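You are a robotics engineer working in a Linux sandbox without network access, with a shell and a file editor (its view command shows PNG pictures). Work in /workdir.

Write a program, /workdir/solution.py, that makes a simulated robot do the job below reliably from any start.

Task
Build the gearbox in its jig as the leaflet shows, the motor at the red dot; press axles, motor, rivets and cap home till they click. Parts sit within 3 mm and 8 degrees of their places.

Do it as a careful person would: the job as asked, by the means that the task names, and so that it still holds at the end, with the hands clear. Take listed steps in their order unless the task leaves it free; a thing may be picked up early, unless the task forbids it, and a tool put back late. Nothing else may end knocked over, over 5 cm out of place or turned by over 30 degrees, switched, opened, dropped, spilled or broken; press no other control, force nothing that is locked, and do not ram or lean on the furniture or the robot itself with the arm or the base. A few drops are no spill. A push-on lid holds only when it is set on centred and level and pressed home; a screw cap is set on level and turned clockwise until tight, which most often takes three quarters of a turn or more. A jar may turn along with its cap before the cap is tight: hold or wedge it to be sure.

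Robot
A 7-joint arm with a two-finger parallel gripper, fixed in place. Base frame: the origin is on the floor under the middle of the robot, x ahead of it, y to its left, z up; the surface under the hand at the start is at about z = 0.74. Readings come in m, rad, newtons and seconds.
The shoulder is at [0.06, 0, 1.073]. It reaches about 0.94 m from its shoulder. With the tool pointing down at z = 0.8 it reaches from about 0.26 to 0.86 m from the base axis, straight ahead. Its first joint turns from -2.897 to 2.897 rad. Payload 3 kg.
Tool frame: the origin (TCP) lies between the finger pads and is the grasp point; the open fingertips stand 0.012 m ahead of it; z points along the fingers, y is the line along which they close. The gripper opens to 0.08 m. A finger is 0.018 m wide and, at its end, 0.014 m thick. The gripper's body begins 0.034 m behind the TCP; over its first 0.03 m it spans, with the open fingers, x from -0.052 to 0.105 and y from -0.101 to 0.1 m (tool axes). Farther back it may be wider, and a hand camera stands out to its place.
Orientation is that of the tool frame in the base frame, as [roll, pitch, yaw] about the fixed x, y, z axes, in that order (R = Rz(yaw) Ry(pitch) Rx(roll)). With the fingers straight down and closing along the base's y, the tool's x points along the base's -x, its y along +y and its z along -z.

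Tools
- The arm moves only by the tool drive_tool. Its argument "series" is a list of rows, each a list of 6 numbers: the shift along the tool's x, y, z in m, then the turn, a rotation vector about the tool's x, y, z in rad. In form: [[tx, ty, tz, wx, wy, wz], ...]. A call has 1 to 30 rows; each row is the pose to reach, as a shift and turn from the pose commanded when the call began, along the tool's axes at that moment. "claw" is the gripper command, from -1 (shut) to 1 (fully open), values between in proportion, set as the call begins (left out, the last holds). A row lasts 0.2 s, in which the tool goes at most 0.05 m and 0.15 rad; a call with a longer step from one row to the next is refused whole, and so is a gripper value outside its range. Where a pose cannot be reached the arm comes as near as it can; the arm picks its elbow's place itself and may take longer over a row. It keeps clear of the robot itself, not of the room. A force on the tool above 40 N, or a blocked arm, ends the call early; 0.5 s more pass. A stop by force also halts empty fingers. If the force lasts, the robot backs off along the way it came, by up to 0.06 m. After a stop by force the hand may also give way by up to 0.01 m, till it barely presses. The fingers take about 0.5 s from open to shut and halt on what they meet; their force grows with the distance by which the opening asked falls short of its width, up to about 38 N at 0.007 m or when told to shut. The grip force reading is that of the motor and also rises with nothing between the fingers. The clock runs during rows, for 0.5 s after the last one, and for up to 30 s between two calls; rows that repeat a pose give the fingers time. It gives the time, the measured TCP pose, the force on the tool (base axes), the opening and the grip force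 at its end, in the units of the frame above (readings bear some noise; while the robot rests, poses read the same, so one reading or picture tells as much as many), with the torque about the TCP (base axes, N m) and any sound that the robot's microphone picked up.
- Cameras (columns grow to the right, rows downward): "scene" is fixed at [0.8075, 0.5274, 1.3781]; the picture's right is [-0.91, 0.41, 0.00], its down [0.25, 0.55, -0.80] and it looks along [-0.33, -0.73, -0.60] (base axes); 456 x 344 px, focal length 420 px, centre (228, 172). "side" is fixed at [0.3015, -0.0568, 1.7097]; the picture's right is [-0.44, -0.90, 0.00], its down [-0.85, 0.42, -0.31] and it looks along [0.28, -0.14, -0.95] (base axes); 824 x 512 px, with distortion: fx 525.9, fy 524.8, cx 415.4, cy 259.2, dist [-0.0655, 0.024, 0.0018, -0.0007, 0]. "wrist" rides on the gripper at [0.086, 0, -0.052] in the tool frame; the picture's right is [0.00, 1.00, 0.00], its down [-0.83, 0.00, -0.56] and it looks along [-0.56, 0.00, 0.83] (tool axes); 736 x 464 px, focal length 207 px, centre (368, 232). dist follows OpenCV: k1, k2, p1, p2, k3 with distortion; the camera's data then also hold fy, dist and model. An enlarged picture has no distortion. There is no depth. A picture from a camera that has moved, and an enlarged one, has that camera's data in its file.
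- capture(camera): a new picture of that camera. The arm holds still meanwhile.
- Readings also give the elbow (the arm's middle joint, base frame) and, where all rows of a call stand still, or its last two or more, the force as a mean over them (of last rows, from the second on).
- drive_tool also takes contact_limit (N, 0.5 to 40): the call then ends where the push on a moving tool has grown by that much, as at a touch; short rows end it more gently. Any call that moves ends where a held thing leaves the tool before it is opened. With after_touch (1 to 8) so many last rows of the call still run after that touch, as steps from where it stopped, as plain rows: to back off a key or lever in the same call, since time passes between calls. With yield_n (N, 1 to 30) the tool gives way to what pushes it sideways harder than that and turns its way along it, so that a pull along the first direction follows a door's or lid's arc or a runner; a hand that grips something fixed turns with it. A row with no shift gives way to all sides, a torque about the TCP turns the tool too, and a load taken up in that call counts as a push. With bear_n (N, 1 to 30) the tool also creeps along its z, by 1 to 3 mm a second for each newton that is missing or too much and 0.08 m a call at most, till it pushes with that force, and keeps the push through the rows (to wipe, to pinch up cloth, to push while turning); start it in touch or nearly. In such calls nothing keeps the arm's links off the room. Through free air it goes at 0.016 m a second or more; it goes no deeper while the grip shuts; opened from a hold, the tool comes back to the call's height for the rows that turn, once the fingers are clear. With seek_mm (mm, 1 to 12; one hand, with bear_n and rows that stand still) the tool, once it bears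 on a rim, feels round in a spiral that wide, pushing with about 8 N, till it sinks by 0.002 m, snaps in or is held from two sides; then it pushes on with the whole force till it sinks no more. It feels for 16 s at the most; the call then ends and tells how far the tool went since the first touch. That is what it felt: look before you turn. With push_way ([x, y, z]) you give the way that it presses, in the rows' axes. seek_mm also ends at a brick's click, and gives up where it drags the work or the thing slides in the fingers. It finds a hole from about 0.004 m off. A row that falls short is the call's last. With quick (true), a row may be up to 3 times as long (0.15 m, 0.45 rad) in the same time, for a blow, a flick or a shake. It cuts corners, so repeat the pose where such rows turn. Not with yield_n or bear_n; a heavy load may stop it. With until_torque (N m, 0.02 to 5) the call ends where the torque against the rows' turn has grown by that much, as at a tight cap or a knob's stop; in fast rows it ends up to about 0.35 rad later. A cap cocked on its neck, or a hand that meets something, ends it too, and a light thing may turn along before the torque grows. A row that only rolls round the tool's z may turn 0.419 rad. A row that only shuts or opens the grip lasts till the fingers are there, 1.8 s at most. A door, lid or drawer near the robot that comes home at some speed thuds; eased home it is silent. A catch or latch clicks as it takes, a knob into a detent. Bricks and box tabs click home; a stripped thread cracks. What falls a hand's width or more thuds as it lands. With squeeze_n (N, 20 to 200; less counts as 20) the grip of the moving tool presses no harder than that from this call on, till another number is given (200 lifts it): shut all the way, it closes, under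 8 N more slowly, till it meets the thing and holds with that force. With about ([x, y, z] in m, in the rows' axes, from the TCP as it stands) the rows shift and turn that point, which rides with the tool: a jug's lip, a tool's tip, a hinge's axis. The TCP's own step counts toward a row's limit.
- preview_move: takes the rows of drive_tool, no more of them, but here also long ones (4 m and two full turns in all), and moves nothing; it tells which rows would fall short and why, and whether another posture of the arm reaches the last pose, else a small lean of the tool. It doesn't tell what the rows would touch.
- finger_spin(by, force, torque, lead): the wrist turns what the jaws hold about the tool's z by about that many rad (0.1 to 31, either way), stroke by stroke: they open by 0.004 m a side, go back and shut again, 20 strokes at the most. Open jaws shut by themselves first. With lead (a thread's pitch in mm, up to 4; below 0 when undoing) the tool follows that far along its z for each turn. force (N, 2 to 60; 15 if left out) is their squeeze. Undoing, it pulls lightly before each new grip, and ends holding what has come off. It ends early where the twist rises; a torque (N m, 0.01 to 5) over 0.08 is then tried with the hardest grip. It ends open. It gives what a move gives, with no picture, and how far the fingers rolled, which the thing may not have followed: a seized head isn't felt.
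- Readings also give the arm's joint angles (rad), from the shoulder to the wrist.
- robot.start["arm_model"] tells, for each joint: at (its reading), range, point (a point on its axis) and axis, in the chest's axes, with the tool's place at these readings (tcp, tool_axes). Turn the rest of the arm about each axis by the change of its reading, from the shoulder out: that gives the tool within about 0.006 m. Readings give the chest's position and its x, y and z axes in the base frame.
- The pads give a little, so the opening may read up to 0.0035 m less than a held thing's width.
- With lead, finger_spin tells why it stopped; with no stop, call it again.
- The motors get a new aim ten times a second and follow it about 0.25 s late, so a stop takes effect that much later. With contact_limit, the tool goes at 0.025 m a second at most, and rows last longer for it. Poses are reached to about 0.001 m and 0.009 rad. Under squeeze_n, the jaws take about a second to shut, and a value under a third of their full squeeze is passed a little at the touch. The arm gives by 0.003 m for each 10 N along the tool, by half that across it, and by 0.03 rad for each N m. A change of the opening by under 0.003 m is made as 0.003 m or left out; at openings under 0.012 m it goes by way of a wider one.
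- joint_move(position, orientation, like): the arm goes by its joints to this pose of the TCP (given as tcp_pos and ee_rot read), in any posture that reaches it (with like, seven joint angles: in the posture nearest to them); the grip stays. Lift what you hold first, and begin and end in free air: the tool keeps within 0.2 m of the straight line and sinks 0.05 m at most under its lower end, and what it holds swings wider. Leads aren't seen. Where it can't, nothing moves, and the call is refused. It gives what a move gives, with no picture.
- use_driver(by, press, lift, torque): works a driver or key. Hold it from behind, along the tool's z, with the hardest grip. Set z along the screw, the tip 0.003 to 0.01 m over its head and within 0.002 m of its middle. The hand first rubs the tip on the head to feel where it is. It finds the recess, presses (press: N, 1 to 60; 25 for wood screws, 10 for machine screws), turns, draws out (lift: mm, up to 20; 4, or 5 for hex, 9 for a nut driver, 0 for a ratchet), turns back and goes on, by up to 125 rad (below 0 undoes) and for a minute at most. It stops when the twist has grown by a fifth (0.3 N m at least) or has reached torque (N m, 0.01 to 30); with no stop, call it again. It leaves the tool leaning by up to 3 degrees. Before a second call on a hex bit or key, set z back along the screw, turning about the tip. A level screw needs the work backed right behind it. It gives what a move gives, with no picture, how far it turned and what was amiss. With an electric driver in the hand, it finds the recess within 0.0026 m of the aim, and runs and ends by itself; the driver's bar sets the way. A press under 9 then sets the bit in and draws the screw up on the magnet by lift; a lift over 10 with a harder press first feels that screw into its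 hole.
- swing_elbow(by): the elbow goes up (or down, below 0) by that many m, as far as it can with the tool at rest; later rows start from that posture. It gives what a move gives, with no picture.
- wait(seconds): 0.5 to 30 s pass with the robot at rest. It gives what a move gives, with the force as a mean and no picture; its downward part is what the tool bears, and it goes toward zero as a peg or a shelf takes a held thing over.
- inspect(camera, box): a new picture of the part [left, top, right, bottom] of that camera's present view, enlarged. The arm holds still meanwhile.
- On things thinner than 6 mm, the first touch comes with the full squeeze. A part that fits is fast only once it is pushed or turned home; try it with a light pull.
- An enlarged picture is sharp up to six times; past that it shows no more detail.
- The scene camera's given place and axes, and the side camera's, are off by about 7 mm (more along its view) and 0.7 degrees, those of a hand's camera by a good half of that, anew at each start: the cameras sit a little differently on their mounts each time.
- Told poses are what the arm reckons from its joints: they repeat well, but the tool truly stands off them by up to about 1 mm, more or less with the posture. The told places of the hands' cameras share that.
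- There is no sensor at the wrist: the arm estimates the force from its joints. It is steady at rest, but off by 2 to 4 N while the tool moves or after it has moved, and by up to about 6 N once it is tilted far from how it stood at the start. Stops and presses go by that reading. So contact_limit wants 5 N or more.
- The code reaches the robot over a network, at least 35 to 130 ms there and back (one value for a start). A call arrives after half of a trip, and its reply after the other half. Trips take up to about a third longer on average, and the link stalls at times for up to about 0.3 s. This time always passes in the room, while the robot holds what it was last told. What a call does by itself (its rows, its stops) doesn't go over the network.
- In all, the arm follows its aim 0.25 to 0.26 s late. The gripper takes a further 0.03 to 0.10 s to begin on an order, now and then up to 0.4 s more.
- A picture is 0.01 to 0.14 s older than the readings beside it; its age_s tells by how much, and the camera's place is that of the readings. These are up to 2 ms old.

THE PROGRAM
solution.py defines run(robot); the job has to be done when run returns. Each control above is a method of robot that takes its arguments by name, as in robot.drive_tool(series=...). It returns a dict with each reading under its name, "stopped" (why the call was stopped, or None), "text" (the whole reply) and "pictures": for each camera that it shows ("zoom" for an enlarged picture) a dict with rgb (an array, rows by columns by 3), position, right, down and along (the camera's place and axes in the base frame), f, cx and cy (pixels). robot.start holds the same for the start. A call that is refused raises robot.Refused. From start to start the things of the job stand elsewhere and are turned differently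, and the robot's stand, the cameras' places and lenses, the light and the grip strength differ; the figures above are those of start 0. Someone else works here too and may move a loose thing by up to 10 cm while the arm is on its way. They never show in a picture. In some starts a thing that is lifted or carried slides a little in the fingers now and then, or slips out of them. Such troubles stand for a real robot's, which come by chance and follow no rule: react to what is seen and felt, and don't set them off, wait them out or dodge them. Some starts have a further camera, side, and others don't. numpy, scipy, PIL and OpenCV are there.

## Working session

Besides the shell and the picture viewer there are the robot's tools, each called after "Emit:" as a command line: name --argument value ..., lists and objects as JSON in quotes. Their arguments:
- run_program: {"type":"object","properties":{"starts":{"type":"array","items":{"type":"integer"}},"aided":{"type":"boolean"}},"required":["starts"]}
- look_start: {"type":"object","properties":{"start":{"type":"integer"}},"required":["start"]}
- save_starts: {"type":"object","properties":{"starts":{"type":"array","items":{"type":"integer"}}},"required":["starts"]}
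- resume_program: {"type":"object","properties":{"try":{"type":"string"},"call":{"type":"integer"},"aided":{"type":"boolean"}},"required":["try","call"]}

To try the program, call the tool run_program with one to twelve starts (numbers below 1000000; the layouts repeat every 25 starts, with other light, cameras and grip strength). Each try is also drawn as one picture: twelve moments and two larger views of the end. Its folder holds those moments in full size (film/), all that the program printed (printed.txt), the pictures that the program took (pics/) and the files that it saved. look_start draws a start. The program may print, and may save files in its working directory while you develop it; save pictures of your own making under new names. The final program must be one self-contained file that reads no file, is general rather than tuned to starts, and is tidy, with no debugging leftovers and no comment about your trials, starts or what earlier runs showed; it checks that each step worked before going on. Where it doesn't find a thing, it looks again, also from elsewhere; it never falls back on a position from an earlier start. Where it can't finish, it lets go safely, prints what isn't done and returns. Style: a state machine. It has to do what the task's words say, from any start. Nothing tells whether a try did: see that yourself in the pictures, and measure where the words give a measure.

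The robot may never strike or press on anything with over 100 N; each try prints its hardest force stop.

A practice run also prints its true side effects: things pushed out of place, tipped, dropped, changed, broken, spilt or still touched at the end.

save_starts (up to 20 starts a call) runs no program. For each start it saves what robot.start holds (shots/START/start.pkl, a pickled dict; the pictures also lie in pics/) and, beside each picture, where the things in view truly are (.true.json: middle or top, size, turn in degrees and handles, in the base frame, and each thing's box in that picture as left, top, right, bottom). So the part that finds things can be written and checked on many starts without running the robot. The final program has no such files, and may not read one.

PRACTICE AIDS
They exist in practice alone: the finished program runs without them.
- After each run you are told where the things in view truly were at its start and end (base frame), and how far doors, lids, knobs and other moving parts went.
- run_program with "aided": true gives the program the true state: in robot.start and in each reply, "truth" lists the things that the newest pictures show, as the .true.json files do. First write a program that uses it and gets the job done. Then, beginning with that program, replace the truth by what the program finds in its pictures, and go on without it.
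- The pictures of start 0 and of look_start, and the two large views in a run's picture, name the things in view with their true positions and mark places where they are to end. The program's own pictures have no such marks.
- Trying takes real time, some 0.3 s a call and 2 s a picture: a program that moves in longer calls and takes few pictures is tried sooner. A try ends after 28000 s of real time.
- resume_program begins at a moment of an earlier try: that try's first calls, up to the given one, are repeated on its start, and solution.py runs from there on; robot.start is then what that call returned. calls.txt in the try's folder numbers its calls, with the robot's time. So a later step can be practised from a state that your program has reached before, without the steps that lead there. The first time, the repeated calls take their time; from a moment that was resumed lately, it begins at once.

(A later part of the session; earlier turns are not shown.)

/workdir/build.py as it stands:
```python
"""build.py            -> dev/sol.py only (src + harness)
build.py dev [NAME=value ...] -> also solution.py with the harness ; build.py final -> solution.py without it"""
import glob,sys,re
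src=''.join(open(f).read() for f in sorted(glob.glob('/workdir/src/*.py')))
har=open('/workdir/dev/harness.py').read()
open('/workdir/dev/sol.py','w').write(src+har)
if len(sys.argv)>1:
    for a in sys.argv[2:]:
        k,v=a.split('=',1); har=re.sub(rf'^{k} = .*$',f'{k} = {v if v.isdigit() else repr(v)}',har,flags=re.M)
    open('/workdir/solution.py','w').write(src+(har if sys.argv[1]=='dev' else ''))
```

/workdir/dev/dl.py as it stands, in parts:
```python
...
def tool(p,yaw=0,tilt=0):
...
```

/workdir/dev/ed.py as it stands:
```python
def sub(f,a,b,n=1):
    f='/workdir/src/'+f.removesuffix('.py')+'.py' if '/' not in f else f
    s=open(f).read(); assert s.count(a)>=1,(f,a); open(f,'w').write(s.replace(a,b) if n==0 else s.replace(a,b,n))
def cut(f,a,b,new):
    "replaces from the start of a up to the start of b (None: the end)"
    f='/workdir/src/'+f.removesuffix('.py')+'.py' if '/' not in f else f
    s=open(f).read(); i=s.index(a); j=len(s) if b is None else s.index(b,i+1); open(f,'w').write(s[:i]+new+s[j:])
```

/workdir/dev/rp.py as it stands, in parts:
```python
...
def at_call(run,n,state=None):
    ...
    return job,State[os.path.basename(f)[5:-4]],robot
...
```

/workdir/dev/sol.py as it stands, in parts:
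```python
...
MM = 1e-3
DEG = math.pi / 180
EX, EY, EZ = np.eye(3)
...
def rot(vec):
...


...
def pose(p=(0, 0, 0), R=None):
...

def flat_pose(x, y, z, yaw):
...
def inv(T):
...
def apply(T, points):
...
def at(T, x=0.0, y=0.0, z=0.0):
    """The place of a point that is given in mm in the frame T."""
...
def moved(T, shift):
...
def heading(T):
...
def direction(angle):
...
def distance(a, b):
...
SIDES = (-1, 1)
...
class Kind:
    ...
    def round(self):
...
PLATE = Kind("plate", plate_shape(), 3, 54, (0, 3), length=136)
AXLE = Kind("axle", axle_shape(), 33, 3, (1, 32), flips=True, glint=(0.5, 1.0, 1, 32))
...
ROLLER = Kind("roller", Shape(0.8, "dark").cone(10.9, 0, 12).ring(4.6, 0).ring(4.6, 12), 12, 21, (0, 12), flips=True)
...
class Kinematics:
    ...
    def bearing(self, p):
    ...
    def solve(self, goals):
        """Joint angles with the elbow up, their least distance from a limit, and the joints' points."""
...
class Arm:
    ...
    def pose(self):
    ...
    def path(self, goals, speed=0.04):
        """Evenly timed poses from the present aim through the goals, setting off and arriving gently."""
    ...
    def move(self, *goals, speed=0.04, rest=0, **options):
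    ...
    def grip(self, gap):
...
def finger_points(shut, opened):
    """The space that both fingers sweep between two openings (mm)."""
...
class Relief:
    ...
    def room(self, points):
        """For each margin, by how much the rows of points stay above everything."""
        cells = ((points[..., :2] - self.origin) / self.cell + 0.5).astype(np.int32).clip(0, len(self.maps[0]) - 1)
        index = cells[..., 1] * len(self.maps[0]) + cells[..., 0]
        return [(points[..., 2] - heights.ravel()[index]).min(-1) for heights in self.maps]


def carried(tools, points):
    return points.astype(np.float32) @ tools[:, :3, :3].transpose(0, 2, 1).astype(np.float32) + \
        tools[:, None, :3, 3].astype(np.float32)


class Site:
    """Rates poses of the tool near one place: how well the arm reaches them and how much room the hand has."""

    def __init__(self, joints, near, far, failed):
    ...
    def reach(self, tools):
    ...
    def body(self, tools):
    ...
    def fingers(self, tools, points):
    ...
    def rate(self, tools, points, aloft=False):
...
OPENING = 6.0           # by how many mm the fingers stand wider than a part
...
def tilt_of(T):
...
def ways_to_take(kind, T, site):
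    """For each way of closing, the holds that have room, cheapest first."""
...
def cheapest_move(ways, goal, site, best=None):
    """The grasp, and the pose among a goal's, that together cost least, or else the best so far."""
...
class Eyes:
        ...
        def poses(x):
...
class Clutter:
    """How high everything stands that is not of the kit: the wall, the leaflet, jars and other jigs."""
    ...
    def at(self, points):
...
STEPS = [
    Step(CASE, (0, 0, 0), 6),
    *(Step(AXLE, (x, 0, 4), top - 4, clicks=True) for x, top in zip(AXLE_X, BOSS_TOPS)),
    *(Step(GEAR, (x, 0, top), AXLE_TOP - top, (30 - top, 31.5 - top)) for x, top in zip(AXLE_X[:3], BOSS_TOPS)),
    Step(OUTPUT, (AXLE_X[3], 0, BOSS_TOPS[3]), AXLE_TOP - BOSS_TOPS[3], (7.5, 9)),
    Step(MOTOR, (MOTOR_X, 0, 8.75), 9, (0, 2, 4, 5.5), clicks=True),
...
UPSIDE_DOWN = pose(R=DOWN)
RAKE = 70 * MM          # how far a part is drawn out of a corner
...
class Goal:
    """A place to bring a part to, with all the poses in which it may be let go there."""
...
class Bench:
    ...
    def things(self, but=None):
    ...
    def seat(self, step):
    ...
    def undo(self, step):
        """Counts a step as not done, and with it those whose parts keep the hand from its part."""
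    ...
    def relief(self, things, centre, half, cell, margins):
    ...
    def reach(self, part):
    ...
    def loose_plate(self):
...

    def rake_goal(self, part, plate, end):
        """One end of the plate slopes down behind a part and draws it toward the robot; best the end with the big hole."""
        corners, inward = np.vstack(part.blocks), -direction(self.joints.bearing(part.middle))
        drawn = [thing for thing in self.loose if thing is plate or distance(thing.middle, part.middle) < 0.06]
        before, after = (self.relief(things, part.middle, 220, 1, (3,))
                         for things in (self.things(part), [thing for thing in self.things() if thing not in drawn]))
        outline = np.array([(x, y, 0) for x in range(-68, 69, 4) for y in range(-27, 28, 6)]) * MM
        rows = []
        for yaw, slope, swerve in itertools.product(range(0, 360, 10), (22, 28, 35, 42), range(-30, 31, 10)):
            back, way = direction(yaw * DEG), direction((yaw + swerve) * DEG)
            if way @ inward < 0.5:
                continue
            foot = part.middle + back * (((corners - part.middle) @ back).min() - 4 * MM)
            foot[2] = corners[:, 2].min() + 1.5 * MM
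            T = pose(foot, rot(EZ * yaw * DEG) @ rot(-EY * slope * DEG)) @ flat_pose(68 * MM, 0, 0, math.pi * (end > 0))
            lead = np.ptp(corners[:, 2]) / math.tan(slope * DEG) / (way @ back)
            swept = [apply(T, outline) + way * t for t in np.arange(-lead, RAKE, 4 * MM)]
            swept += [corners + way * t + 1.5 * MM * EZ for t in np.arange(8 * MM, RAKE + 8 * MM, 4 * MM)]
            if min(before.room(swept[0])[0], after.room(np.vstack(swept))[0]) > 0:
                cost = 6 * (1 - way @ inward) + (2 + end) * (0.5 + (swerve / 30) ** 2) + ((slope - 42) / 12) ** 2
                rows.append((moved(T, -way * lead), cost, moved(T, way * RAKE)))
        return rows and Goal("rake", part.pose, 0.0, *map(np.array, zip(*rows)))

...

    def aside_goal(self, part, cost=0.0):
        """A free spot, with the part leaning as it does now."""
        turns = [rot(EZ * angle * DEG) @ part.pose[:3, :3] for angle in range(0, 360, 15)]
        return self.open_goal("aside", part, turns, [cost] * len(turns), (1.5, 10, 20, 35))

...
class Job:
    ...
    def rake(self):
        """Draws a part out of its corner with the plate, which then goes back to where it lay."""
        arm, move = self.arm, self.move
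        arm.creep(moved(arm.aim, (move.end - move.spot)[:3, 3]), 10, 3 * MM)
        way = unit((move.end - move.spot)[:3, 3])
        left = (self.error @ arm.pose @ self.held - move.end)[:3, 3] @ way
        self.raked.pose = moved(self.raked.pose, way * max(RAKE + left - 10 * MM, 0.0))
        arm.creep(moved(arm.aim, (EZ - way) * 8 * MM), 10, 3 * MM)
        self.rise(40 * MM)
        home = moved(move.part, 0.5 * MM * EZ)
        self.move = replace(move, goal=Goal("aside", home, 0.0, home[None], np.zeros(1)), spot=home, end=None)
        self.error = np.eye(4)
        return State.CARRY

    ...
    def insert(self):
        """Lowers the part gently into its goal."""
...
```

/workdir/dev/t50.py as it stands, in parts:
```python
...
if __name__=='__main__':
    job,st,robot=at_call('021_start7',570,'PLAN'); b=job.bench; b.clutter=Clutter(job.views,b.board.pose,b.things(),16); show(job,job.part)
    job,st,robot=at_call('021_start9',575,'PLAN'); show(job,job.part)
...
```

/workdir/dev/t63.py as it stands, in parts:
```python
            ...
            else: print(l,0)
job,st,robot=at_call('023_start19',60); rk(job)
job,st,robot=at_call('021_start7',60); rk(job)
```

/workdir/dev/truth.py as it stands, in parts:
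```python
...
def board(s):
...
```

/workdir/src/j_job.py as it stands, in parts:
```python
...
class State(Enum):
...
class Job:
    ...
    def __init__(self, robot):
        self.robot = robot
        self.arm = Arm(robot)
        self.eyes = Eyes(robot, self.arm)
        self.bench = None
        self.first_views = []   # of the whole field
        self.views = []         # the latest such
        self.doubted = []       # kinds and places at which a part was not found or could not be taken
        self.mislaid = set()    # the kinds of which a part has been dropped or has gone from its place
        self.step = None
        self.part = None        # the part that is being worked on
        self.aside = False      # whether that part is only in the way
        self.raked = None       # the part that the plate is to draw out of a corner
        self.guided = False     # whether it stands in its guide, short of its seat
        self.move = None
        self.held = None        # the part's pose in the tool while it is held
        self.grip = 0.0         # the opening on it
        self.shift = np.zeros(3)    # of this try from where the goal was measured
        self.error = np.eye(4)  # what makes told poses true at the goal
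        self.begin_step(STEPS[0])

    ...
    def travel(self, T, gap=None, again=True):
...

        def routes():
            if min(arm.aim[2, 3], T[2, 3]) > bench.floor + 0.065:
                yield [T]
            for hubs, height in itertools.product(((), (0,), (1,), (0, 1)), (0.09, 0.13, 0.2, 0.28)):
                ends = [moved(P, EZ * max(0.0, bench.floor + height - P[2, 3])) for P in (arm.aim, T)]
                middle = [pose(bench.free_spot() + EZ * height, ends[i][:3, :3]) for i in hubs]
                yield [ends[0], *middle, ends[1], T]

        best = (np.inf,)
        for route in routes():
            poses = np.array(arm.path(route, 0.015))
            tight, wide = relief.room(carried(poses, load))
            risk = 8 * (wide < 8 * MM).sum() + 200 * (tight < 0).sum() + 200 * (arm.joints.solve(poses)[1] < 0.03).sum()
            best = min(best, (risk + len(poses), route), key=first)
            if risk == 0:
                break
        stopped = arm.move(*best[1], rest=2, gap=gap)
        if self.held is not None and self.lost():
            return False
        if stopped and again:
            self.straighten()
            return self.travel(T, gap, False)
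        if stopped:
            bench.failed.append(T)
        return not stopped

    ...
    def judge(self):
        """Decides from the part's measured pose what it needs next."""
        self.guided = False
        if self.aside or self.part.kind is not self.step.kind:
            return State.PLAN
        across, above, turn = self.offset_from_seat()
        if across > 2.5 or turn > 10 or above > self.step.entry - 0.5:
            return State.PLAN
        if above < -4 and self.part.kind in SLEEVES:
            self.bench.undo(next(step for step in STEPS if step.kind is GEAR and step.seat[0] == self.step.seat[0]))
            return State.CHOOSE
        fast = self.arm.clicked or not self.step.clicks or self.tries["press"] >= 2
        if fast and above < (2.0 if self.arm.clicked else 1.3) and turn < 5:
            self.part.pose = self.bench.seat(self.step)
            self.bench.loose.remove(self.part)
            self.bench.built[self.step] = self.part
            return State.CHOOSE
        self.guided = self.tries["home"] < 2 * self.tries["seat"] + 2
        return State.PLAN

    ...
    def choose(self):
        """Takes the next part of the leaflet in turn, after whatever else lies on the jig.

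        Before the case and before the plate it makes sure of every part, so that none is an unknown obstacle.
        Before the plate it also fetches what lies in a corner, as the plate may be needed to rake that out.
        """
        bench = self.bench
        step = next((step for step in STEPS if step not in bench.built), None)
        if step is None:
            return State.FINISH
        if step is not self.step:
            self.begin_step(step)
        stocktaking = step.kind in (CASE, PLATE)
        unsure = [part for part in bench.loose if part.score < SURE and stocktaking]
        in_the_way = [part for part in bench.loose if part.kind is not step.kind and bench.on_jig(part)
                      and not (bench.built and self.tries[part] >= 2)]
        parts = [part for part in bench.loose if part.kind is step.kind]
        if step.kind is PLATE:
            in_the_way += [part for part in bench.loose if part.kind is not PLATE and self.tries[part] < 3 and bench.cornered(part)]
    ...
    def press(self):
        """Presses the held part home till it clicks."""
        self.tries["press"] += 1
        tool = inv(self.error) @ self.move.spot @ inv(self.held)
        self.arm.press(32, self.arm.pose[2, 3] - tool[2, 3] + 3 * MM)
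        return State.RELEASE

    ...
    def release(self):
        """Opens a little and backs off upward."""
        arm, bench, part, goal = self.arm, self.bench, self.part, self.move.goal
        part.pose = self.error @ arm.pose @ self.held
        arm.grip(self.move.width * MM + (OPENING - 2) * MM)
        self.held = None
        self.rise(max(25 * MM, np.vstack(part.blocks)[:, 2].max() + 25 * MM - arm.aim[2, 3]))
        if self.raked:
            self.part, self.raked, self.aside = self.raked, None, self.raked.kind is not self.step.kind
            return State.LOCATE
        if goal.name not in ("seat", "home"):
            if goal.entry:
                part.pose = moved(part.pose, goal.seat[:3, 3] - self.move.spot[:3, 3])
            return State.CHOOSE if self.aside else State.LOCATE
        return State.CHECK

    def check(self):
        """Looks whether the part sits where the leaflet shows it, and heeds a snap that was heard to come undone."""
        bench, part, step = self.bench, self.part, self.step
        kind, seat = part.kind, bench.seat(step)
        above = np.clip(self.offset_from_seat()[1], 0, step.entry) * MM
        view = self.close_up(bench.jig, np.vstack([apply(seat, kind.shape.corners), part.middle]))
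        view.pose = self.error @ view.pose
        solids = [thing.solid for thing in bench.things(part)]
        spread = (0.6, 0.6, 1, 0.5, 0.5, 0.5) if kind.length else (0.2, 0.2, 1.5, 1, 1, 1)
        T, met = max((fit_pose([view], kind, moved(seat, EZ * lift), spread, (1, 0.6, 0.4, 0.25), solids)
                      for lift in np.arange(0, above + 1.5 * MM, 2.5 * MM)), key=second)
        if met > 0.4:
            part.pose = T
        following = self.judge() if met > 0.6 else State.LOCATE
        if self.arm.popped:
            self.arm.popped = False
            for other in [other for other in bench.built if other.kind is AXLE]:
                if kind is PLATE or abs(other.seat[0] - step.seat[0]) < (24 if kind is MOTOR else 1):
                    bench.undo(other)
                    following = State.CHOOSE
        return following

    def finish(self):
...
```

View /workdir/runs/033_start23/film.png

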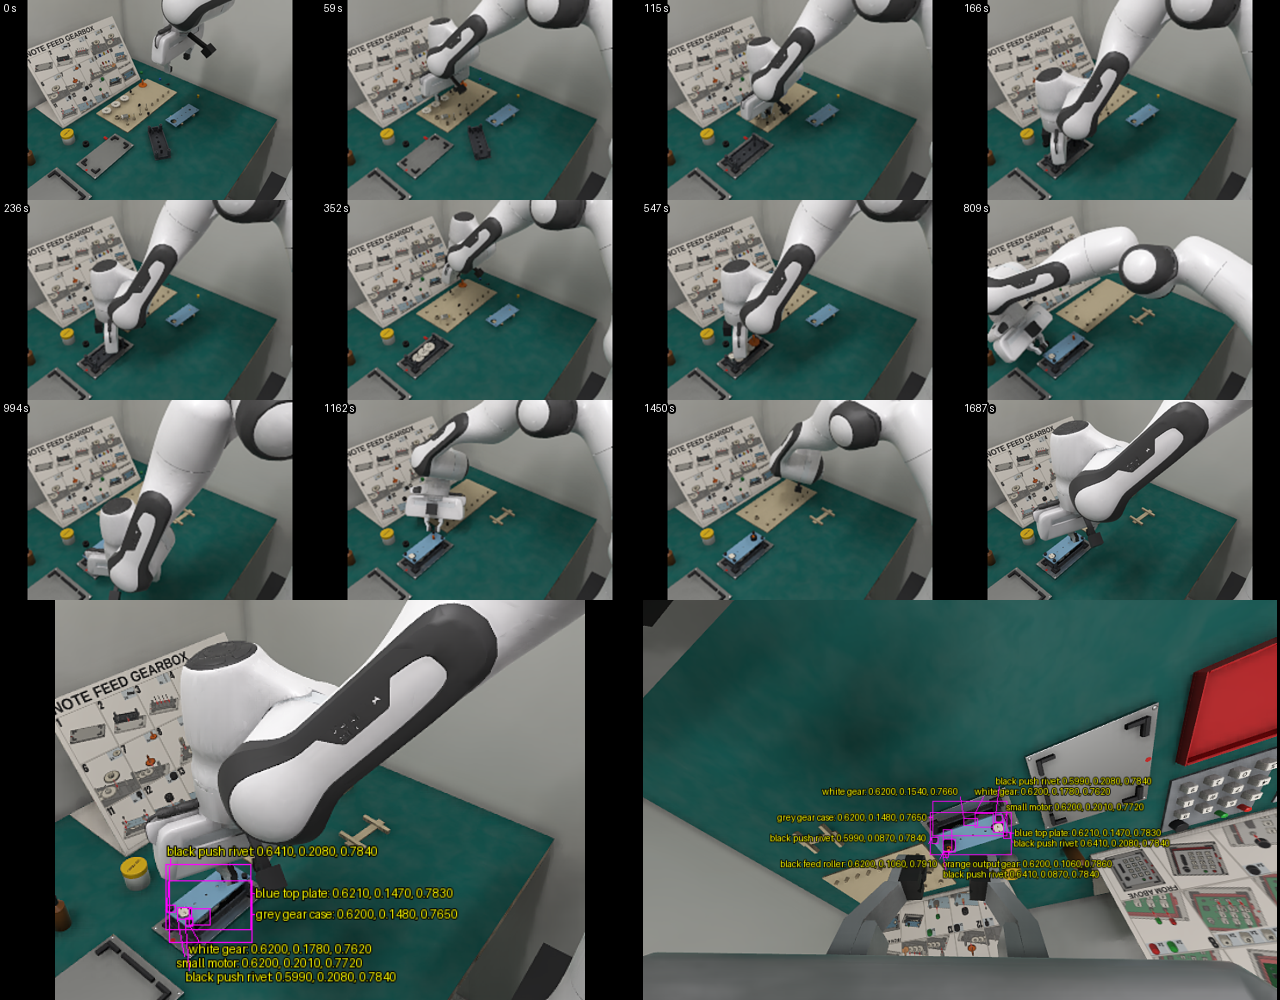

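```bash
cd /workdir/dev && cat > t65.py <<'E'
from t50 import *
np.set_printoptions(legacy='1.25',precision=1,suppress=True,linewidth=200)
job,st,robot=at_call('033_start23',349,'PLAN'); b=job.bench; p=job.part; B=b.board.pose
print('reach',b.reach(p),'shoulder',apply(inv(B),b.joints.shoulder)/MM, 'plate',apply(inv(B),b.loose_plate().middle)/MM,b.reach(b.loose_plate()))
ys=np.arange(200,60,-8); xs=np.arange(100,290,8)
print('    ',' '.join(f'{x:3d}' for x in xs))
for y in ys: print(f'{y:4d}',' '.join(f'{int(v/MM):3d}' for v in b.clutter.at(apply(B,np.array([[(x,y,0) for x in xs]])*MM))[0]))
plate=b.loose_plate(); ways=list(ways_to_take(PLATE, plate.pose, b.site(plate.middle, plate)))
for end in SIDES:
    g=b.rake_goal(p,plate,end); print('end',end,'poses',g and len(g.poses))
    far=[[x for x in way if end*(inv(x.part)@x.tool)[0,3]<-20*MM] for way in ways]; print([len(f) for f in far])
    if not g: continue
    print(' yaws',sorted(set(np.round([heading(inv(B)@T)/DEG for T in g.poses]))))
    site=b.site(g.seat[:3,3],plate,False,160)
    for f in far:
        if not f: continue
        H=np.array([inv(x.part)@x.tool for x in f]); A=(g.poses@H[:,None]).reshape(-1,4,4)
        tilt=np.degrees(np.arccos(-A[:,2,2]))<60; A=A[tilt]
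        r=np.isfinite(site.reach(A)); bo=np.isfinite(site.body(A)); fi=np.isfinite(site.fingers(A,finger_points(54,58)))
        print('  n',len(A),'reach',r.sum(),'body',bo.sum(),'fing',fi.sum(),'r&b',(r&bo).sum(),'all',(r&bo&fi).sum(), 'leans',sorted(set(np.round(np.degrees(np.arcsin(-H[:,0,2]))))),'x',sorted(set(np.round(H[:,0,3]/MM/10)*10)))
E
python t65.py
```

```text
reach 0.8580825059518055 shoulder [-127.1 -661.2  333.1] plate [  42.1 -190.6   11.2] 0.5000492556438956
     100 108 116 124 132 140 148 156 164 172 180 188 196 204 212 220 228 236 244 252 260 268 276 284
 200 169 169 169 169 161 154  79   0   0   0   0   0   0   0   0   0   0   0   0   0 400 400 400 400
 192 154 154 154 154 146 139  64   0   0   0   0   0   0   0   0   0   0   0   0   0 400 400 400 400
 184 139 139 139 139 131 124  49   0   0   0   0   0   0   0   0   0   0   0   0   0 400 400 400 400
 176 124 124 124 124 116 109  34   0   0   0   0   0   0   0   0   0   0   0   0   0 400 400 400 400
 168 109 109 109 109 101  94  19   0   0   0   0   0   0   0   0   0   0   0   0   0 400 400 400 400
 160  94  94  94  94  86  79   0   0   0   0   0   0   0   0   0   0   0   0   0   0 400 400 400 400
 152  79  79  79  79  71  64   0   0   0   0   0   0   0   0   0   0   0   0   0   0 400 400 400 400
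 144  64  64  64  64  56  49   0   0   0   0   0   0   0   0   0   0   0   0   0   0 400 400 400 400
 136  49  49  49  49  41  34   0   0   0   0   0   0   0   0   0   0   0   0   0   0 400 400 400 400
 128  34  34  34  34  26  19   0   0   0   0   0   0   0   0   0   0   0   0   0   0 400 400 400 400
 120  19  19  19  19  11   0   0   0   0   0   0   0   0   0   0   0   0   0   0   0 400 400 400 400
 112   0   0   0   0   0   0   0   0   0   0   0   0   0   0   0   0   0   0   0   0 400 400 400 400
 104   0   0   0   0   0   0   0   0   0   0   0   0   0   0   0   0   0   0   0   0 400 400 400 400
  96   0   0   0   0   0   0   0   0   0   0   0   0   0   0   0   0   0   0   0   0 400 400 400 400
  88   0   0   0   0   0   0   0   0   0   0   0   0   0   0   0   0   0   0   0   0 400 400 400 400
  80   0   0   0   0   0   0   0   0   0   0   0   0   0   0   0   0   0   0   0   0 400 400 400 400
  72   0   0   0   0   0   0   0   0   0   0   0   0   0   0   0   0   0   0   0   0 400 400 400 400
  64   0   0   0   0   0   0   0   0   0   0   0   0   0   0   0   0   0   0   0   0 400 400 400 400
end -1 poses 1
[41, 39]
 yaws [-80.0]
  n 41 reach 0 body 0 fing 41 r&b 0 all 0 leans [-16.0, -12.0, -8.0, -4.0, -0.0, 4.0, 8.0, 12.0, 16.0, 20.0] x [30.0, 40.0, 50.0, 60.0]
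  n 39 reach 0 body 0 fing 39 r&b 0 all 0 leans [-16.0, -12.0, -8.0, -4.0, -0.0, 4.0, 8.0, 12.0, 16.0, 20.0] x [30.0, 40.0, 50.0, 60.0]
end 1 poses 1
[131, 57]
 yaws [100.0]
  n 128 reach 0 body 0 fing 128 r&b 0 all 0 leans [-52.0, -50.0, -48.0, -45.0, -42.0, -38.0, -34.0, -30.0, -25.0, -20.0, -16.0, -12.0, -8.0, -4.0, -0.0, 4.0, 8.0, 12.0, 16.0, 20.0, 25.0] x [-60.0, -50.0, -40.0, -30.0, -20.0]
  n 54 reach 0 body 0 fing 54 r&b 0 all 0 leans [-12.0, -8.0, -4.0, -0.0, 4.0, 8.0, 12.0, 16.0, 20.0, 25.0] x [-60.0, -50.0, -40.0, -30.0, -20.0]
```

View /workdir/m.png

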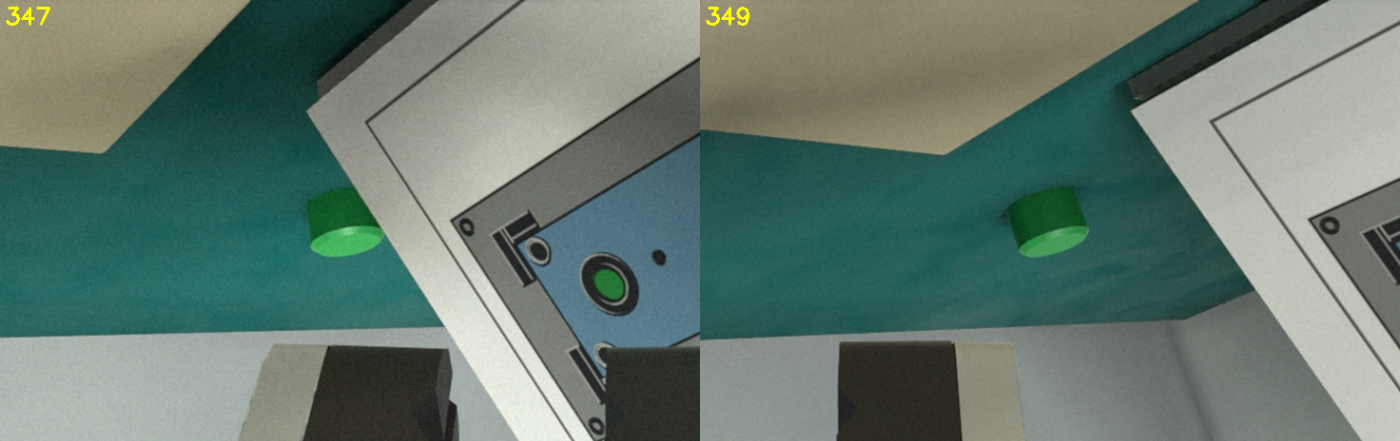

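```bash
cd /workdir/dev && cat > t66.py <<'E'
from t50 import *
np.set_printoptions(legacy='1.25',precision=1,suppress=True,linewidth=200)
job,st,robot=at_call('033_start23',349,'PLAN'); self=b=job.bench; part=job.part; B=b.board.pose; plate=b.loose_plate()
ways=list(ways_to_take(PLATE, plate.pose, b.site(plate.middle, plate)))
corners, inward = np.vstack(part.blocks), -direction(self.joints.bearing(part.middle))
drawn=[plate,part]
before, after = (self.relief(things, part.middle, 220, 1, (2,)) for things in (self.things(part), [thing for thing in self.things() if thing not in drawn]))
outline = np.array([(x, y, 0) for x in range(-68, 69, 4) for y in range(-27, 28, 6)]) * MM
site=b.site(part.middle,plate,False,160)
for end in SIDES:
  H=np.array([inv(x.part)@x.tool for way in ways for x in way if end*(inv(x.part)@x.tool)[0,3]<-20*MM])
  for yaw, slope, off in itertools.product(range(-150, -70, 5), (22, 28, 35, 42,50), (0,-4,4,-12,12,-20,20)):
    back=B[:3,:3]@direction(yaw*DEG); side=np.cross(EZ,back)
    foot = part.middle + back * (((corners - part.middle) @ back).min() - 4 * MM)+side*off*MM
    foot[2] = corners[:, 2].min() + 1.5 * MM
    T = pose(foot, rot(EZ * math.atan2(back[1],back[0])) @ rot(-EY * slope * DEG)) @ flat_pose(68 * MM, 0, 0, math.pi * (end > 0))
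    res=[]
    for swerve in range(-40,41,10):
        way=rot(EZ*swerve*DEG)@back
        lead = np.ptp(corners[:, 2]) / math.tan(slope * DEG) / (way @ back)
        T0=moved(T,-way*lead)
        if before.room(apply(T0,outline))[0]<=0: continue
        ts=np.arange(-lead,RAKE,4*MM)
        ok=after.room(apply(T,outline)+ts[:,None,None]*way)[0]>0
        ok&=(after.room(corners+1.5*MM*EZ+(ts[:,None,None]+8*MM)*way)[0]>0)|(ts<0)
        d=ts[np.argmin(ok)-1] if not ok.all() else RAKE
        if not ok[0] or d<20*MM: continue
        c=site.rate(T0@H,finger_points(54,58))+site.rate(moved(T,way*d)@H,finger_points(54,58))
        if np.isfinite(c).any(): res.append((swerve,int(d/MM),round(c.min(),1)))
    if res: print(end,yaw,slope,off,res)
E
time python t66.py
```

```text
-1 -135 22 20 [(-20, 20, 0.7)]
-1 -130 22 20 [(10, 41, 1.0)]
-1 -125 22 12 [(20, 48, 1.5)]
1 -145 22 20 [(0, 25, 2.0)]
1 -145 28 20 [(0, 27, 1.3), (10, 50, 1.5), (20, 45, 1.8)]
1 -145 35 20 [(0, 27, 1.1), (10, 54, 1.1), (20, 46, 1.3), (30, 41, 1.5)]
1 -145 42 20 [(-10, 21, 0.9), (0, 26, 1.0), (10, 53, 1.0), (20, 45, 1.1)]
1 -140 22 20 [(-10, 21, 1.0), (0, 53, 1.1), (10, 49, 1.4), (20, 44, 1.6)]
1 -140 28 12 [(10, 34, 1.3)]
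1 -140 28 20 [(-10, 22, 0.6), (0, 55, 0.7), (10, 50, 0.8), (20, 41, 1.1), (30, 40, 1.3)]
1 -140 35 12 [(10, 50, 1.0), (20, 42, 1.1)]
1 -140 35 20 [(-10, 22, 0.5), (0, 59, 0.6), (10, 50, 0.7), (20, 42, 0.7), (30, 41, 0.7), (40, 70, 1.0)]
1 -140 42 12 [(10, 49, 1.0), (20, 41, 1.1), (30, 40, 1.1)]
1 -140 42 20 [(-10, 21, 0.5), (0, 58, 0.5), (10, 49, 0.5), (20, 41, 0.5), (30, 40, 0.9), (40, 70, 0.9)]
1 -140 50 20 [(-10, 24, 0.9), (0, 60, 0.9), (10, 48, 0.9), (20, 43, 0.9), (30, 43, 0.9), (40, 70, 1.0)]
1 -135 22 12 [(10, 45, 1.1)]
1 -135 22 20 [(-20, 20, 0.5), (-10, 25, 0.5), (0, 53, 0.6), (10, 45, 0.8), (20, 40, 1.0), (30, 46, 1.1)]
1 -135 28 12 [(10, 46, 0.7), (20, 41, 0.7)]
1 -135 28 20 [(-20, 21, 0.5), (-10, 26, 0.5), (0, 55, 0.5), (10, 46, 0.5), (20, 41, 0.6), (30, 44, 0.6), (40, 70, 0.7)]
1 -135 35 12 [(0, 27, 0.5), (10, 46, 0.5), (20, 42, 0.6), (30, 45, 0.7)]
1 -135 35 20 [(-20, 22, 0.5), (-10, 26, 0.5), (0, 55, 0.5), (10, 46, 0.5), (20, 42, 0.5), (30, 45, 0.5), (40, 70, 0.6)]
1 -135 42 12 [(0, 26, 0.5), (10, 45, 0.5), (20, 41, 0.5), (30, 44, 0.5), (40, 70, 0.6)]
1 -135 42 20 [(-30, 20, 0.5), (-20, 21, 0.5), (-10, 25, 0.5), (0, 54, 0.5), (10, 45, 0.5), (20, 41, 0.5), (30, 44, 0.5), (40, 70, 0.5)]
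1 -135 50 4 [(10, 24, 1.1)]
1 -135 50 12 [(-10, 20, 0.9), (0, 36, 0.9), (10, 44, 0.9), (20, 39, 0.9), (30, 47, 0.9), (40, 70, 1.0)]
1 -135 50 20 [(-10, 28, 0.9), (0, 52, 0.9), (10, 44, 0.9), (20, 39, 0.9), (30, 47, 0.9), (40, 70, 0.9)]
1 -130 22 12 [(0, 49, 0.5), (10, 41, 0.6)]
1 -130 22 20 [(-20, 24, 0.6), (-10, 49, 0.5), (0, 49, 0.5), (10, 41, 0.5), (20, 40, 0.5), (30, 70, 0.6)]
1 -130 28 12 [(0, 39, 0.5), (10, 42, 0.5), (20, 41, 0.5)]
1 -130 28 20 [(-30, 20, 0.5), (-20, 21, 0.5), (-10, 46, 0.5), (0, 51, 0.5), (10, 42, 0.5), (20, 41, 0.5), (30, 70, 0.5), (40, 70, 0.5)]
1 -130 35 12 [(0, 51, 0.5), (10, 42, 0.5), (20, 42, 0.5), (30, 70, 0.5), (40, 70, 0.5)]
1 -130 35 20 [(-30, 21, 0.5), (-20, 22, 0.5), (-10, 46, 0.5), (0, 51, 0.5), (10, 42, 0.5), (20, 42, 0.5), (30, 70, 0.5), (40, 70, 0.5)]
1 -130 42 4 [(10, 25, 0.5), (20, 41, 0.5)]
1 -130 42 12 [(-10, 21, 0.5), (0, 46, 0.5), (10, 41, 0.5), (20, 41, 0.5), (30, 70, 0.5), (40, 70, 0.5)]
1 -130 42 20 [(-30, 20, 0.9), (-20, 21, 0.6), (-10, 49, 0.6), (0, 50, 0.5), (10, 41, 0.5), (20, 41, 0.5), (30, 70, 0.5), (40, 70, 0.5)]
1 -130 50 4 [(10, 36, 0.5), (20, 39, 1.0), (30, 70, 1.0), (40, 70, 1.0)]
1 -130 50 12 [(-10, 28, 0.9), (0, 48, 0.9), (10, 44, 0.9), (20, 39, 0.9), (30, 70, 0.9), (40, 70, 1.3)]
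1 -130 50 20 [(40, 70, 1.3)]
1 -125 22 12 [(-10, 21, 0.6), (0, 45, 0.6), (10, 41, 0.5), (20, 48, 0.5)]
1 -125 22 20 [(-30, 22, 1.2), (-20, 28, 1.0), (-10, 53, 0.8), (0, 45, 0.7), (10, 41, 0.6), (20, 48, 0.5), (30, 70, 0.5)]
1 -125 28 12 [(-10, 26, 0.5), (0, 47, 0.5), (10, 38, 0.5), (20, 45, 0.5), (30, 70, 0.5)]
1 -125 28 20 [(-30, 20, 1.0), (-20, 25, 0.9), (-10, 54, 0.7), (0, 47, 0.6), (10, 38, 0.6), (20, 45, 0.5), (30, 70, 0.5), (40, 70, 0.5)]
1 -125 35 4 [(10, 38, 0.5), (20, 46, 0.5)]
1 -125 35 12 [(-10, 30, 0.5), (0, 47, 0.5), (10, 38, 0.5), (20, 46, 0.5), (30, 70, 0.5), (40, 70, 0.5)]
1 -125 35 20 [(-30, 21, 1.1), (-20, 26, 1.0), (-10, 54, 0.8), (0, 47, 0.7), (10, 38, 0.7), (20, 46, 0.6), (30, 70, 0.5), (40, 70, 0.7)]
1 -125 42 4 [(0, 22, 0.5), (10, 41, 0.5), (20, 45, 0.5), (30, 70, 0.5)]
1 -125 42 12 [(-20, 21, 0.9), (-10, 29, 0.9), (0, 46, 0.6), (10, 41, 0.6), (20, 45, 0.6), (30, 70, 0.5), (40, 70, 0.6)]
1 -125 42 20 [(-10, 53, 1.0), (0, 46, 1.0), (10, 41, 1.0), (20, 45, 0.9), (30, 70, 0.9), (40, 70, 1.0)]
1 -125 50 0 [(10, 28, 0.9), (20, 47, 0.9)]
1 -125 50 4 [(10, 40, 0.9), (20, 47, 0.9), (30, 70, 0.9)]
1 -120 22 12 [(-20, 20, 1.2), (-10, 37, 1.0), (0, 41, 0.8), (10, 41, 0.7), (20, 64, 0.6)]
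1 -120 22 20 [(-20, 44, 1.8), (-10, 49, 1.4), (0, 41, 1.2), (10, 41, 1.0), (20, 70, 0.8), (30, 70, 0.7), (40, 70, 1.2)]
1 -120 28 4 [(0, 27, 0.5), (10, 42, 0.5)]
1 -120 28 12 [(-20, 25, 1.1), (-10, 38, 1.0), (0, 43, 0.9), (10, 42, 0.7), (20, 65, 0.6), (30, 70, 0.5)]
1 -120 28 20 [(-20, 41, 1.5), (-10, 50, 1.3), (0, 43, 1.1), (10, 42, 1.0), (20, 70, 1.0), (30, 70, 0.7), (40, 70, 1.4)]
1 -120 35 4 [(0, 27, 0.6), (10, 42, 0.5), (20, 70, 0.5)]
1 -120 35 12 [(-20, 22, 1.1), (-10, 38, 1.0), (0, 43, 0.9), (10, 42, 0.9), (20, 70, 0.7), (30, 70, 0.6), (40, 70, 1.2)]
1 -120 35 20 [(0, 43, 1.3), (10, 42, 1.2), (20, 70, 1.1), (30, 70, 1.4)]
1 -120 42 0 [(10, 41, 0.6)]
1 -120 42 4 [(0, 30, 0.9), (10, 41, 0.9), (20, 65, 0.6), (30, 70, 0.6)]
1 -120 42 12 [(10, 41, 1.0), (20, 70, 1.0), (30, 70, 1.3)]
1 -115 22 4 [(0, 41, 1.0), (10, 45, 0.8)]
1 -115 22 12 [(-10, 45, 1.8), (0, 41, 1.4), (10, 45, 1.2), (20, 70, 1.0), (30, 70, 1.2)]
1 -115 22 20 [(10, 45, 1.8), (20, 70, 1.4), (30, 70, 1.8)]
1 -115 28 0 [(10, 46, 0.6)]
1 -115 28 4 [(0, 39, 1.0), (10, 46, 0.9), (20, 61, 0.7)]
1 -115 28 12 [(-10, 46, 1.6), (0, 39, 1.4), (10, 46, 1.3), (20, 70, 1.1), (30, 70, 1.4)]
1 -115 28 20 [(20, 70, 1.6)]
1 -115 35 0 [(10, 46, 0.8)]
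1 -115 35 4 [(0, 39, 1.0), (10, 46, 0.9), (20, 70, 0.9)]
1 -115 35 12 [(20, 70, 1.3)]
1 -115 42 0 [(10, 45, 1.0), (20, 70, 0.9)]
1 -115 42 4 [(20, 70, 1.4)]
1 -110 22 0 [(0, 41, 1.4)]
1 -110 22 4 [(0, 41, 1.8), (10, 61, 1.4)]
1 -110 22 12 [(20, 70, 3.4)]
1 -110 28 0 [(0, 43, 1.4), (10, 58, 1.1)]
1 -110 28 4 [(10, 62, 1.4), (20, 70, 1.5)]
1 -110 35 0 [(10, 62, 1.3), (20, 70, 1.5)]
real	1m32.938s
user	1m31.879s
sys	0m0.275s
```

```bash
cd /workdir && python - <<'E'
import sys; sys.path.insert(0,'/workdir/dev')
from ed import *
cut('i_bench','    def rake_goal(self, part, plate, end):','    def aside_goal(self','''    def rake_goals(self, part, plate, end):
        """One end of the plate slopes down behind a part and draws it toward the robot; best the end with the big hole."""
        corners, inward = np.vstack(part.blocks), -direction(self.joints.bearing(part.middle))
        drawn = [thing for thing in self.loose if thing is plate or distance(thing.middle, part.middle) < 0.06]
        before, after = (self.relief(things, part.middle, 220, 1, (2.5,))
                         for things in (self.things(part), [thing for thing in self.things() if thing not in drawn]))
        outline = np.array([(x, y, 0) for x in range(-68, 69, 4) for y in range(-27, 28, 6)]) * MM
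        yaws = [yaw for yaw in np.arange(0, 360, 5) * DEG if direction(yaw) @ inward > 0.5]
        rows = []
        for yaw, slope, offset in itertools.product(yaws, (22, 28, 35, 42, 50), (0, -4, 4, -12, 12)):
            back = direction(yaw)
            foot = part.middle + back * (((corners - part.middle) @ back).min() - 4 * MM) + np.cross(EZ, back) * offset * MM
            foot[2] = corners[:, 2].min() + 1.5 * MM
            T = pose(foot, rot(EZ * yaw) @ rot(-EY * slope * DEG)) @ flat_pose(68 * MM, 0, 0, math.pi * (end > 0))
            for swerve in range(-30, 31, 10):
                way = direction(yaw + swerve * DEG)
                lead = np.ptp(corners[:, 2]) / math.tan(slope * DEG) / (way @ back)
                if before.room(apply(T, outline) - way * lead)[0] < 0:
                    continue
                steps = np.arange(-lead, RAKE, 4 * MM)
                swept = np.vstack([apply(T, outline), corners + way * (lead + 8 * MM) * 0.5 + 1.5 * MM * EZ])
                drag = steps[np.argmin(np.r_[after.room(swept + steps[:, None, None] * way)[0] > 0, False]) - 1]
                if drag > 30 * MM and after.room(swept - way * lead)[0] > 0:
                    cost = 6 * (1 - way @ inward) + 4 * (1 - drag / RAKE) + ((slope - 44) / 12) ** 2 + abs(offset) / 8
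                    rows.append((moved(T, -way * lead), cost + (2 + end) * (0.5 + (swerve / 30) ** 2), moved(T, way * drag)))
        rows.sort(key=second)
        return [Goal("rake", part.pose, 0.0, *map(np.array, zip(*rows[i:i + 200]))) for i in range(0, len(rows), 200)]

    def plan_rake(self, part):
        """How to take the plate, as long as it is loose, and draw a small part out of its corner with it."""
        plate, best = self.loose_plate(), None
        if not plate or part.kind.length:
            return None
        ways, site = list(ways_to_take(PLATE, plate.pose, self.site(plate.middle, plate))), self.site(part.middle, plate, False, 160)
        for end in SIDES:
            far_holds = [[grasp for grasp in way if end * (inv(grasp.part) @ grasp.tool)[0, 3] < -20 * MM] for way in ways]
            for goal in self.rake_goals(part, plate, end):
                best = cheapest_move(far_holds, goal, site, best)
        return best

''')
sub('j_job','''        left = (self.error @ arm.pose @ self.held - move.end)[:3, 3] @ way
        self.raked.pose = moved(self.raked.pose, way * max(RAKE + left - 10 * MM, 0.0))
''','''        gone = (self.error @ arm.pose @ self.held - move.spot)[:3, 3] @ way
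        self.raked.pose = moved(self.raked.pose, way * max(gone - 20 * MM, 0.0))
''')
E
python build.py; cd dev; cat > t62.py <<'E'
from t50 import *
np.set_printoptions(legacy='1.25',precision=1,suppress=True)
def rk(job,p,run):
    b=job.bench; B=b.board.pose
    if run: b.clutter=Clutter(job.first_views,B,b.things(),16)
    if not b.loose_plate():
        j0,_,_=at_call(run,60); b.loose.append(j0.bench.loose_plate()); b.built={s:q for s,q in b.built.items() if STEPS.index(s)<13}
    t=time.time(); m=b.plan_rake(p)
    if not m: print('none',time.time()-t); return
    h=inv(m.part)@m.tool; a=m.spot@h; e=m.end@h
    print(f'{p.kind.name} cost {m.cost:.1f} grasp at',h[:3,3]/MM,'lean',round(tilt_of(m.tool@UPSIDE_DOWN)/DEG),'slope',round(tilt_of(m.spot)/DEG),'yaw',round(heading(inv(B)@m.spot)/DEG),'off',apply(inv(m.spot),p.middle)/MM,'tcp',apply(inv(B),a[:3,3])/MM,'->',apply(inv(B),e[:3,3])/MM,'tilt',round(tilt_of(a@UPSIDE_DOWN)/DEG),round(time.time()-t,1))
job,st,robot=at_call('033_start23',349,'PLAN'); rk(job,job.part,None)
job,st,robot=at_call('023_start19',496,'PLAN'); rv=job.part; ro=next(p for p in job.bench.loose if p.kind is ROLLER)
rk(job,ro,'023_start19'); rk(job,rv,'023_start19'); job.bench.loose.remove(rv); rk(job,ro,'023_start19')
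job,st,robot=at_call('021_start7',570,'PLAN'); rk(job,job.part,'021_start7')
E
python t62.py
```

```text
cap cost 8.3 grasp at [-52.1  -0.   10.5] lean 45 slope 42 yaw 60 off [ 50.4  -1.8 -11.8] tcp [146.8  88.3  90.4] -> [129.   39.4  90.4] tilt 3 19.5
roller cost 8.6 grasp at [-52.9  -0.   10.6] lean 50 slope 42 yaw 60 off [ 44.1  -4.9 -15.5] tcp [150.7  85.1  89.6] -> [136.8   6.4  89.6] tilt 8 29.5
rivet cost 10.5 grasp at [-52.1   0.   10.8] lean 45 slope 42 yaw 45 off [ 48.1  10.1 -13.3] tcp [156.9  46.1  90.2] -> [131.6  10.1  90.2] tilt 3 9.7
roller cost 8.6 grasp at [-52.9  -0.   10.6] lean 50 slope 42 yaw 60 off [ 44.1  -4.9 -15.5] tcp [150.7  85.1  89.6] -> [136.8   6.4  89.6] tilt 8 26.3
blue sleeve cost 9.6 grasp at [-22.1   0.   10.8] lean 45 slope 35 yaw 45 off [49.9 -2.  -9.6] tcp [157.2  64.2  62.5] -> [129.7  24.9  62.5] tilt 10 27.1
```

```bash
cd /workdir && python - <<'E'
import sys; sys.path.insert(0,'/workdir/dev')
from ed import *
sub('j_job','''        def routes():
            if min(arm.aim[2, 3], T[2, 3]) > bench.floor + 0.065:
                yield [T]
''','''        def routes():
            if self.held is not None:
                yield [*relief.skim(np.array(arm.path([T], 0.015)), load, bench.floor), T]
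            elif min(arm.aim[2, 3], T[2, 3]) > bench.floor + 0.065:
                yield [T]
''')
sub('j_job','''            risk = 8 * (wide < 8 * MM).sum() + 200 * (tight < 0).sum() + 200 * (arm.joints.solve(poses)[1] < 0.03).sum()
            best = min(best, (risk + len(poses), route), key=first)
            if risk == 0:
                break
        stopped = arm.move(*best[1], rest=2, gap=gap)
''','''            risk = 8 * (wide < 8 * MM).sum() + 200 * (tight < 0).sum() + 200 * (arm.joints.solve(poses)[1] < 0.03).sum()
            best = min(best, (risk + len(poses), route), key=first)
            if risk == 0:
                break
        stopped = arm.move(*best[1], speed=0.04 if self.held is None else 0.025, rest=2, gap=gap)
''')
sub('f_plan','''        return [(points[..., 2] - heights.ravel()[index]).min(-1) for heights in self.maps]
''','''        return [(points[..., 2] - heights.ravel()[index]).min(-1) for heights in self.maps]

    def skim(self, tools, load, floor):
        """A row of poses, raised or lowered to pass just over everything: a part that slips must not fall far."""
        points = carried(tools, load)
        room = np.minimum(self.room(points)[-1] - 11 * MM, points[..., 2].min(1) - floor - 25 * MM)
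        room[[0, -1]] = np.minimum(room[[0, -1]], 0)
        apart = np.abs(np.subtract.outer(*[np.arange(len(tools))] * 2))
        heights = (tools[:, 2, 3] - room - np.maximum(apart - 1, 0) * 10 * MM).max(1)
        return [moved(T, EZ * (height - T[2, 3])) for T, height in zip(tools, heights)]
''')
sub('j_job','''        tool = inv(self.error) @ self.move.spot @ inv(self.held)
        self.arm.press(32, self.arm.pose[2, 3] - tool[2, 3] + 3 * MM)
''','''        short = self.arm.pose[2, 3] - (inv(self.error) @ self.move.spot @ inv(self.held))[2, 3]
        if self.part.kind is AXLE and self.move.goal.name == "home" and short < 0.7 * MM:
            self.arm.press(18, 1.2 * MM)
        else:
            self.arm.press(32, short + 3 * MM)
''')
sub('j_job','''        """Presses the held part home till it clicks."""''','''        """Presses the held part home till it clicks; gently, an axle that is down already, or the fingers slide on it."""''')
sub('j_job','''        arm.grip(self.move.width * MM + (OPENING - 2) * MM)
        self.held = None
''','''        arm.grip(self.move.width * MM + (OPENING - 2) * MM)
        if arm.gap > arm.asked + 1.5 * MM:
            arm.grip(arm.gap + 4 * MM)
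        self.held = None
''')
sub('j_job','''        """Opens a little and backs off upward."""''','''        """Opens a little, or more where something is wedged between the fingers, and backs off upward."""''')
cut('j_job','''        if self.arm.popped:
            self.arm.popped = False
''','''        return following
''','''        if self.arm.popped and (step.clicks or not self.arm.clicked):
            axles = [other for other in bench.built if other.kind is AXLE and other is not step]
            self.suspects = sorted(axles, key=lambda other: abs(other.seat[0] - step.seat[0]))[:4 if kind is PLATE else 3]
            following = State.CHOOSE
        self.arm.popped = False
''')
sub('j_job','''        bench = self.bench
        step = next((step for step in STEPS if step not in bench.built), None)
''','''        bench = self.bench
        if self.suspects and (self.step.kind is not AXLE or self.step in bench.built):
            bench.undo(self.suspects.pop(0))
        step = next((step for step in STEPS if step not in bench.built), None)
''')
sub('j_job','''            self.bench.built[self.step] = self.part
''','''            self.bench.built[self.step] = self.part
            self.suspects *= not (self.step.kind is AXLE and self.arm.clicked)
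''')
sub('j_job','''        self.step = None
''','''        self.suspects = []      # the steps of the axles of which one was heard to pop out of its snap
        self.step = None
''')
E
grep -n "def check" -A26 src/j_job.py
```

```text
574:    def check(self):
575-        """Looks whether the part sits where the leaflet shows it, and heeds a snap that was heard to come undone."""
576-        bench, part, step = self.bench, self.part, self.step
577-        kind, seat = part.kind, bench.seat(step)
578-        above = np.clip(self.offset_from_seat()[1], 0, step.entry) * MM
579-        view = self.close_up(bench.jig, np.vstack([apply(seat, kind.shape.corners), part.middle]))
580-        view.pose = self.error @ view.pose
581-        solids = [thing.solid for thing in bench.things(part)]
582-        spread = (0.6, 0.6, 1, 0.5, 0.5, 0.5) if kind.length else (0.2, 0.2, 1.5, 1, 1, 1)
583-        T, met = max((fit_pose([view], kind, moved(seat, EZ * lift), spread, (1, 0.6, 0.4, 0.25), solids)
584-                      for lift in np.arange(0, above + 1.5 * MM, 2.5 * MM)), key=second)
585-        if met > 0.4:
586-            part.pose = T
587-        following = self.judge() if met > 0.6 else State.LOCATE
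588-        if self.arm.popped and (step.clicks or not self.arm.clicked):
589-            axles = [other for other in bench.built if other.kind is AXLE and other is not step]
590-            self.suspects = sorted(axles, key=lambda other: abs(other.seat[0] - step.seat[0]))[:4 if kind is PLATE else 3]
591-            following = State.CHOOSE
592-        self.arm.popped = False
593-        return following
594-
595-    def finish(self):
596-        """Takes the hand clear and tells what is not done."""
597-        left = [step.kind.name for step in STEPS if not self.bench or step not in self.bench.built]
598-        if self.held is not None:
599-            self.set_down()
600-        if self.bench:
```

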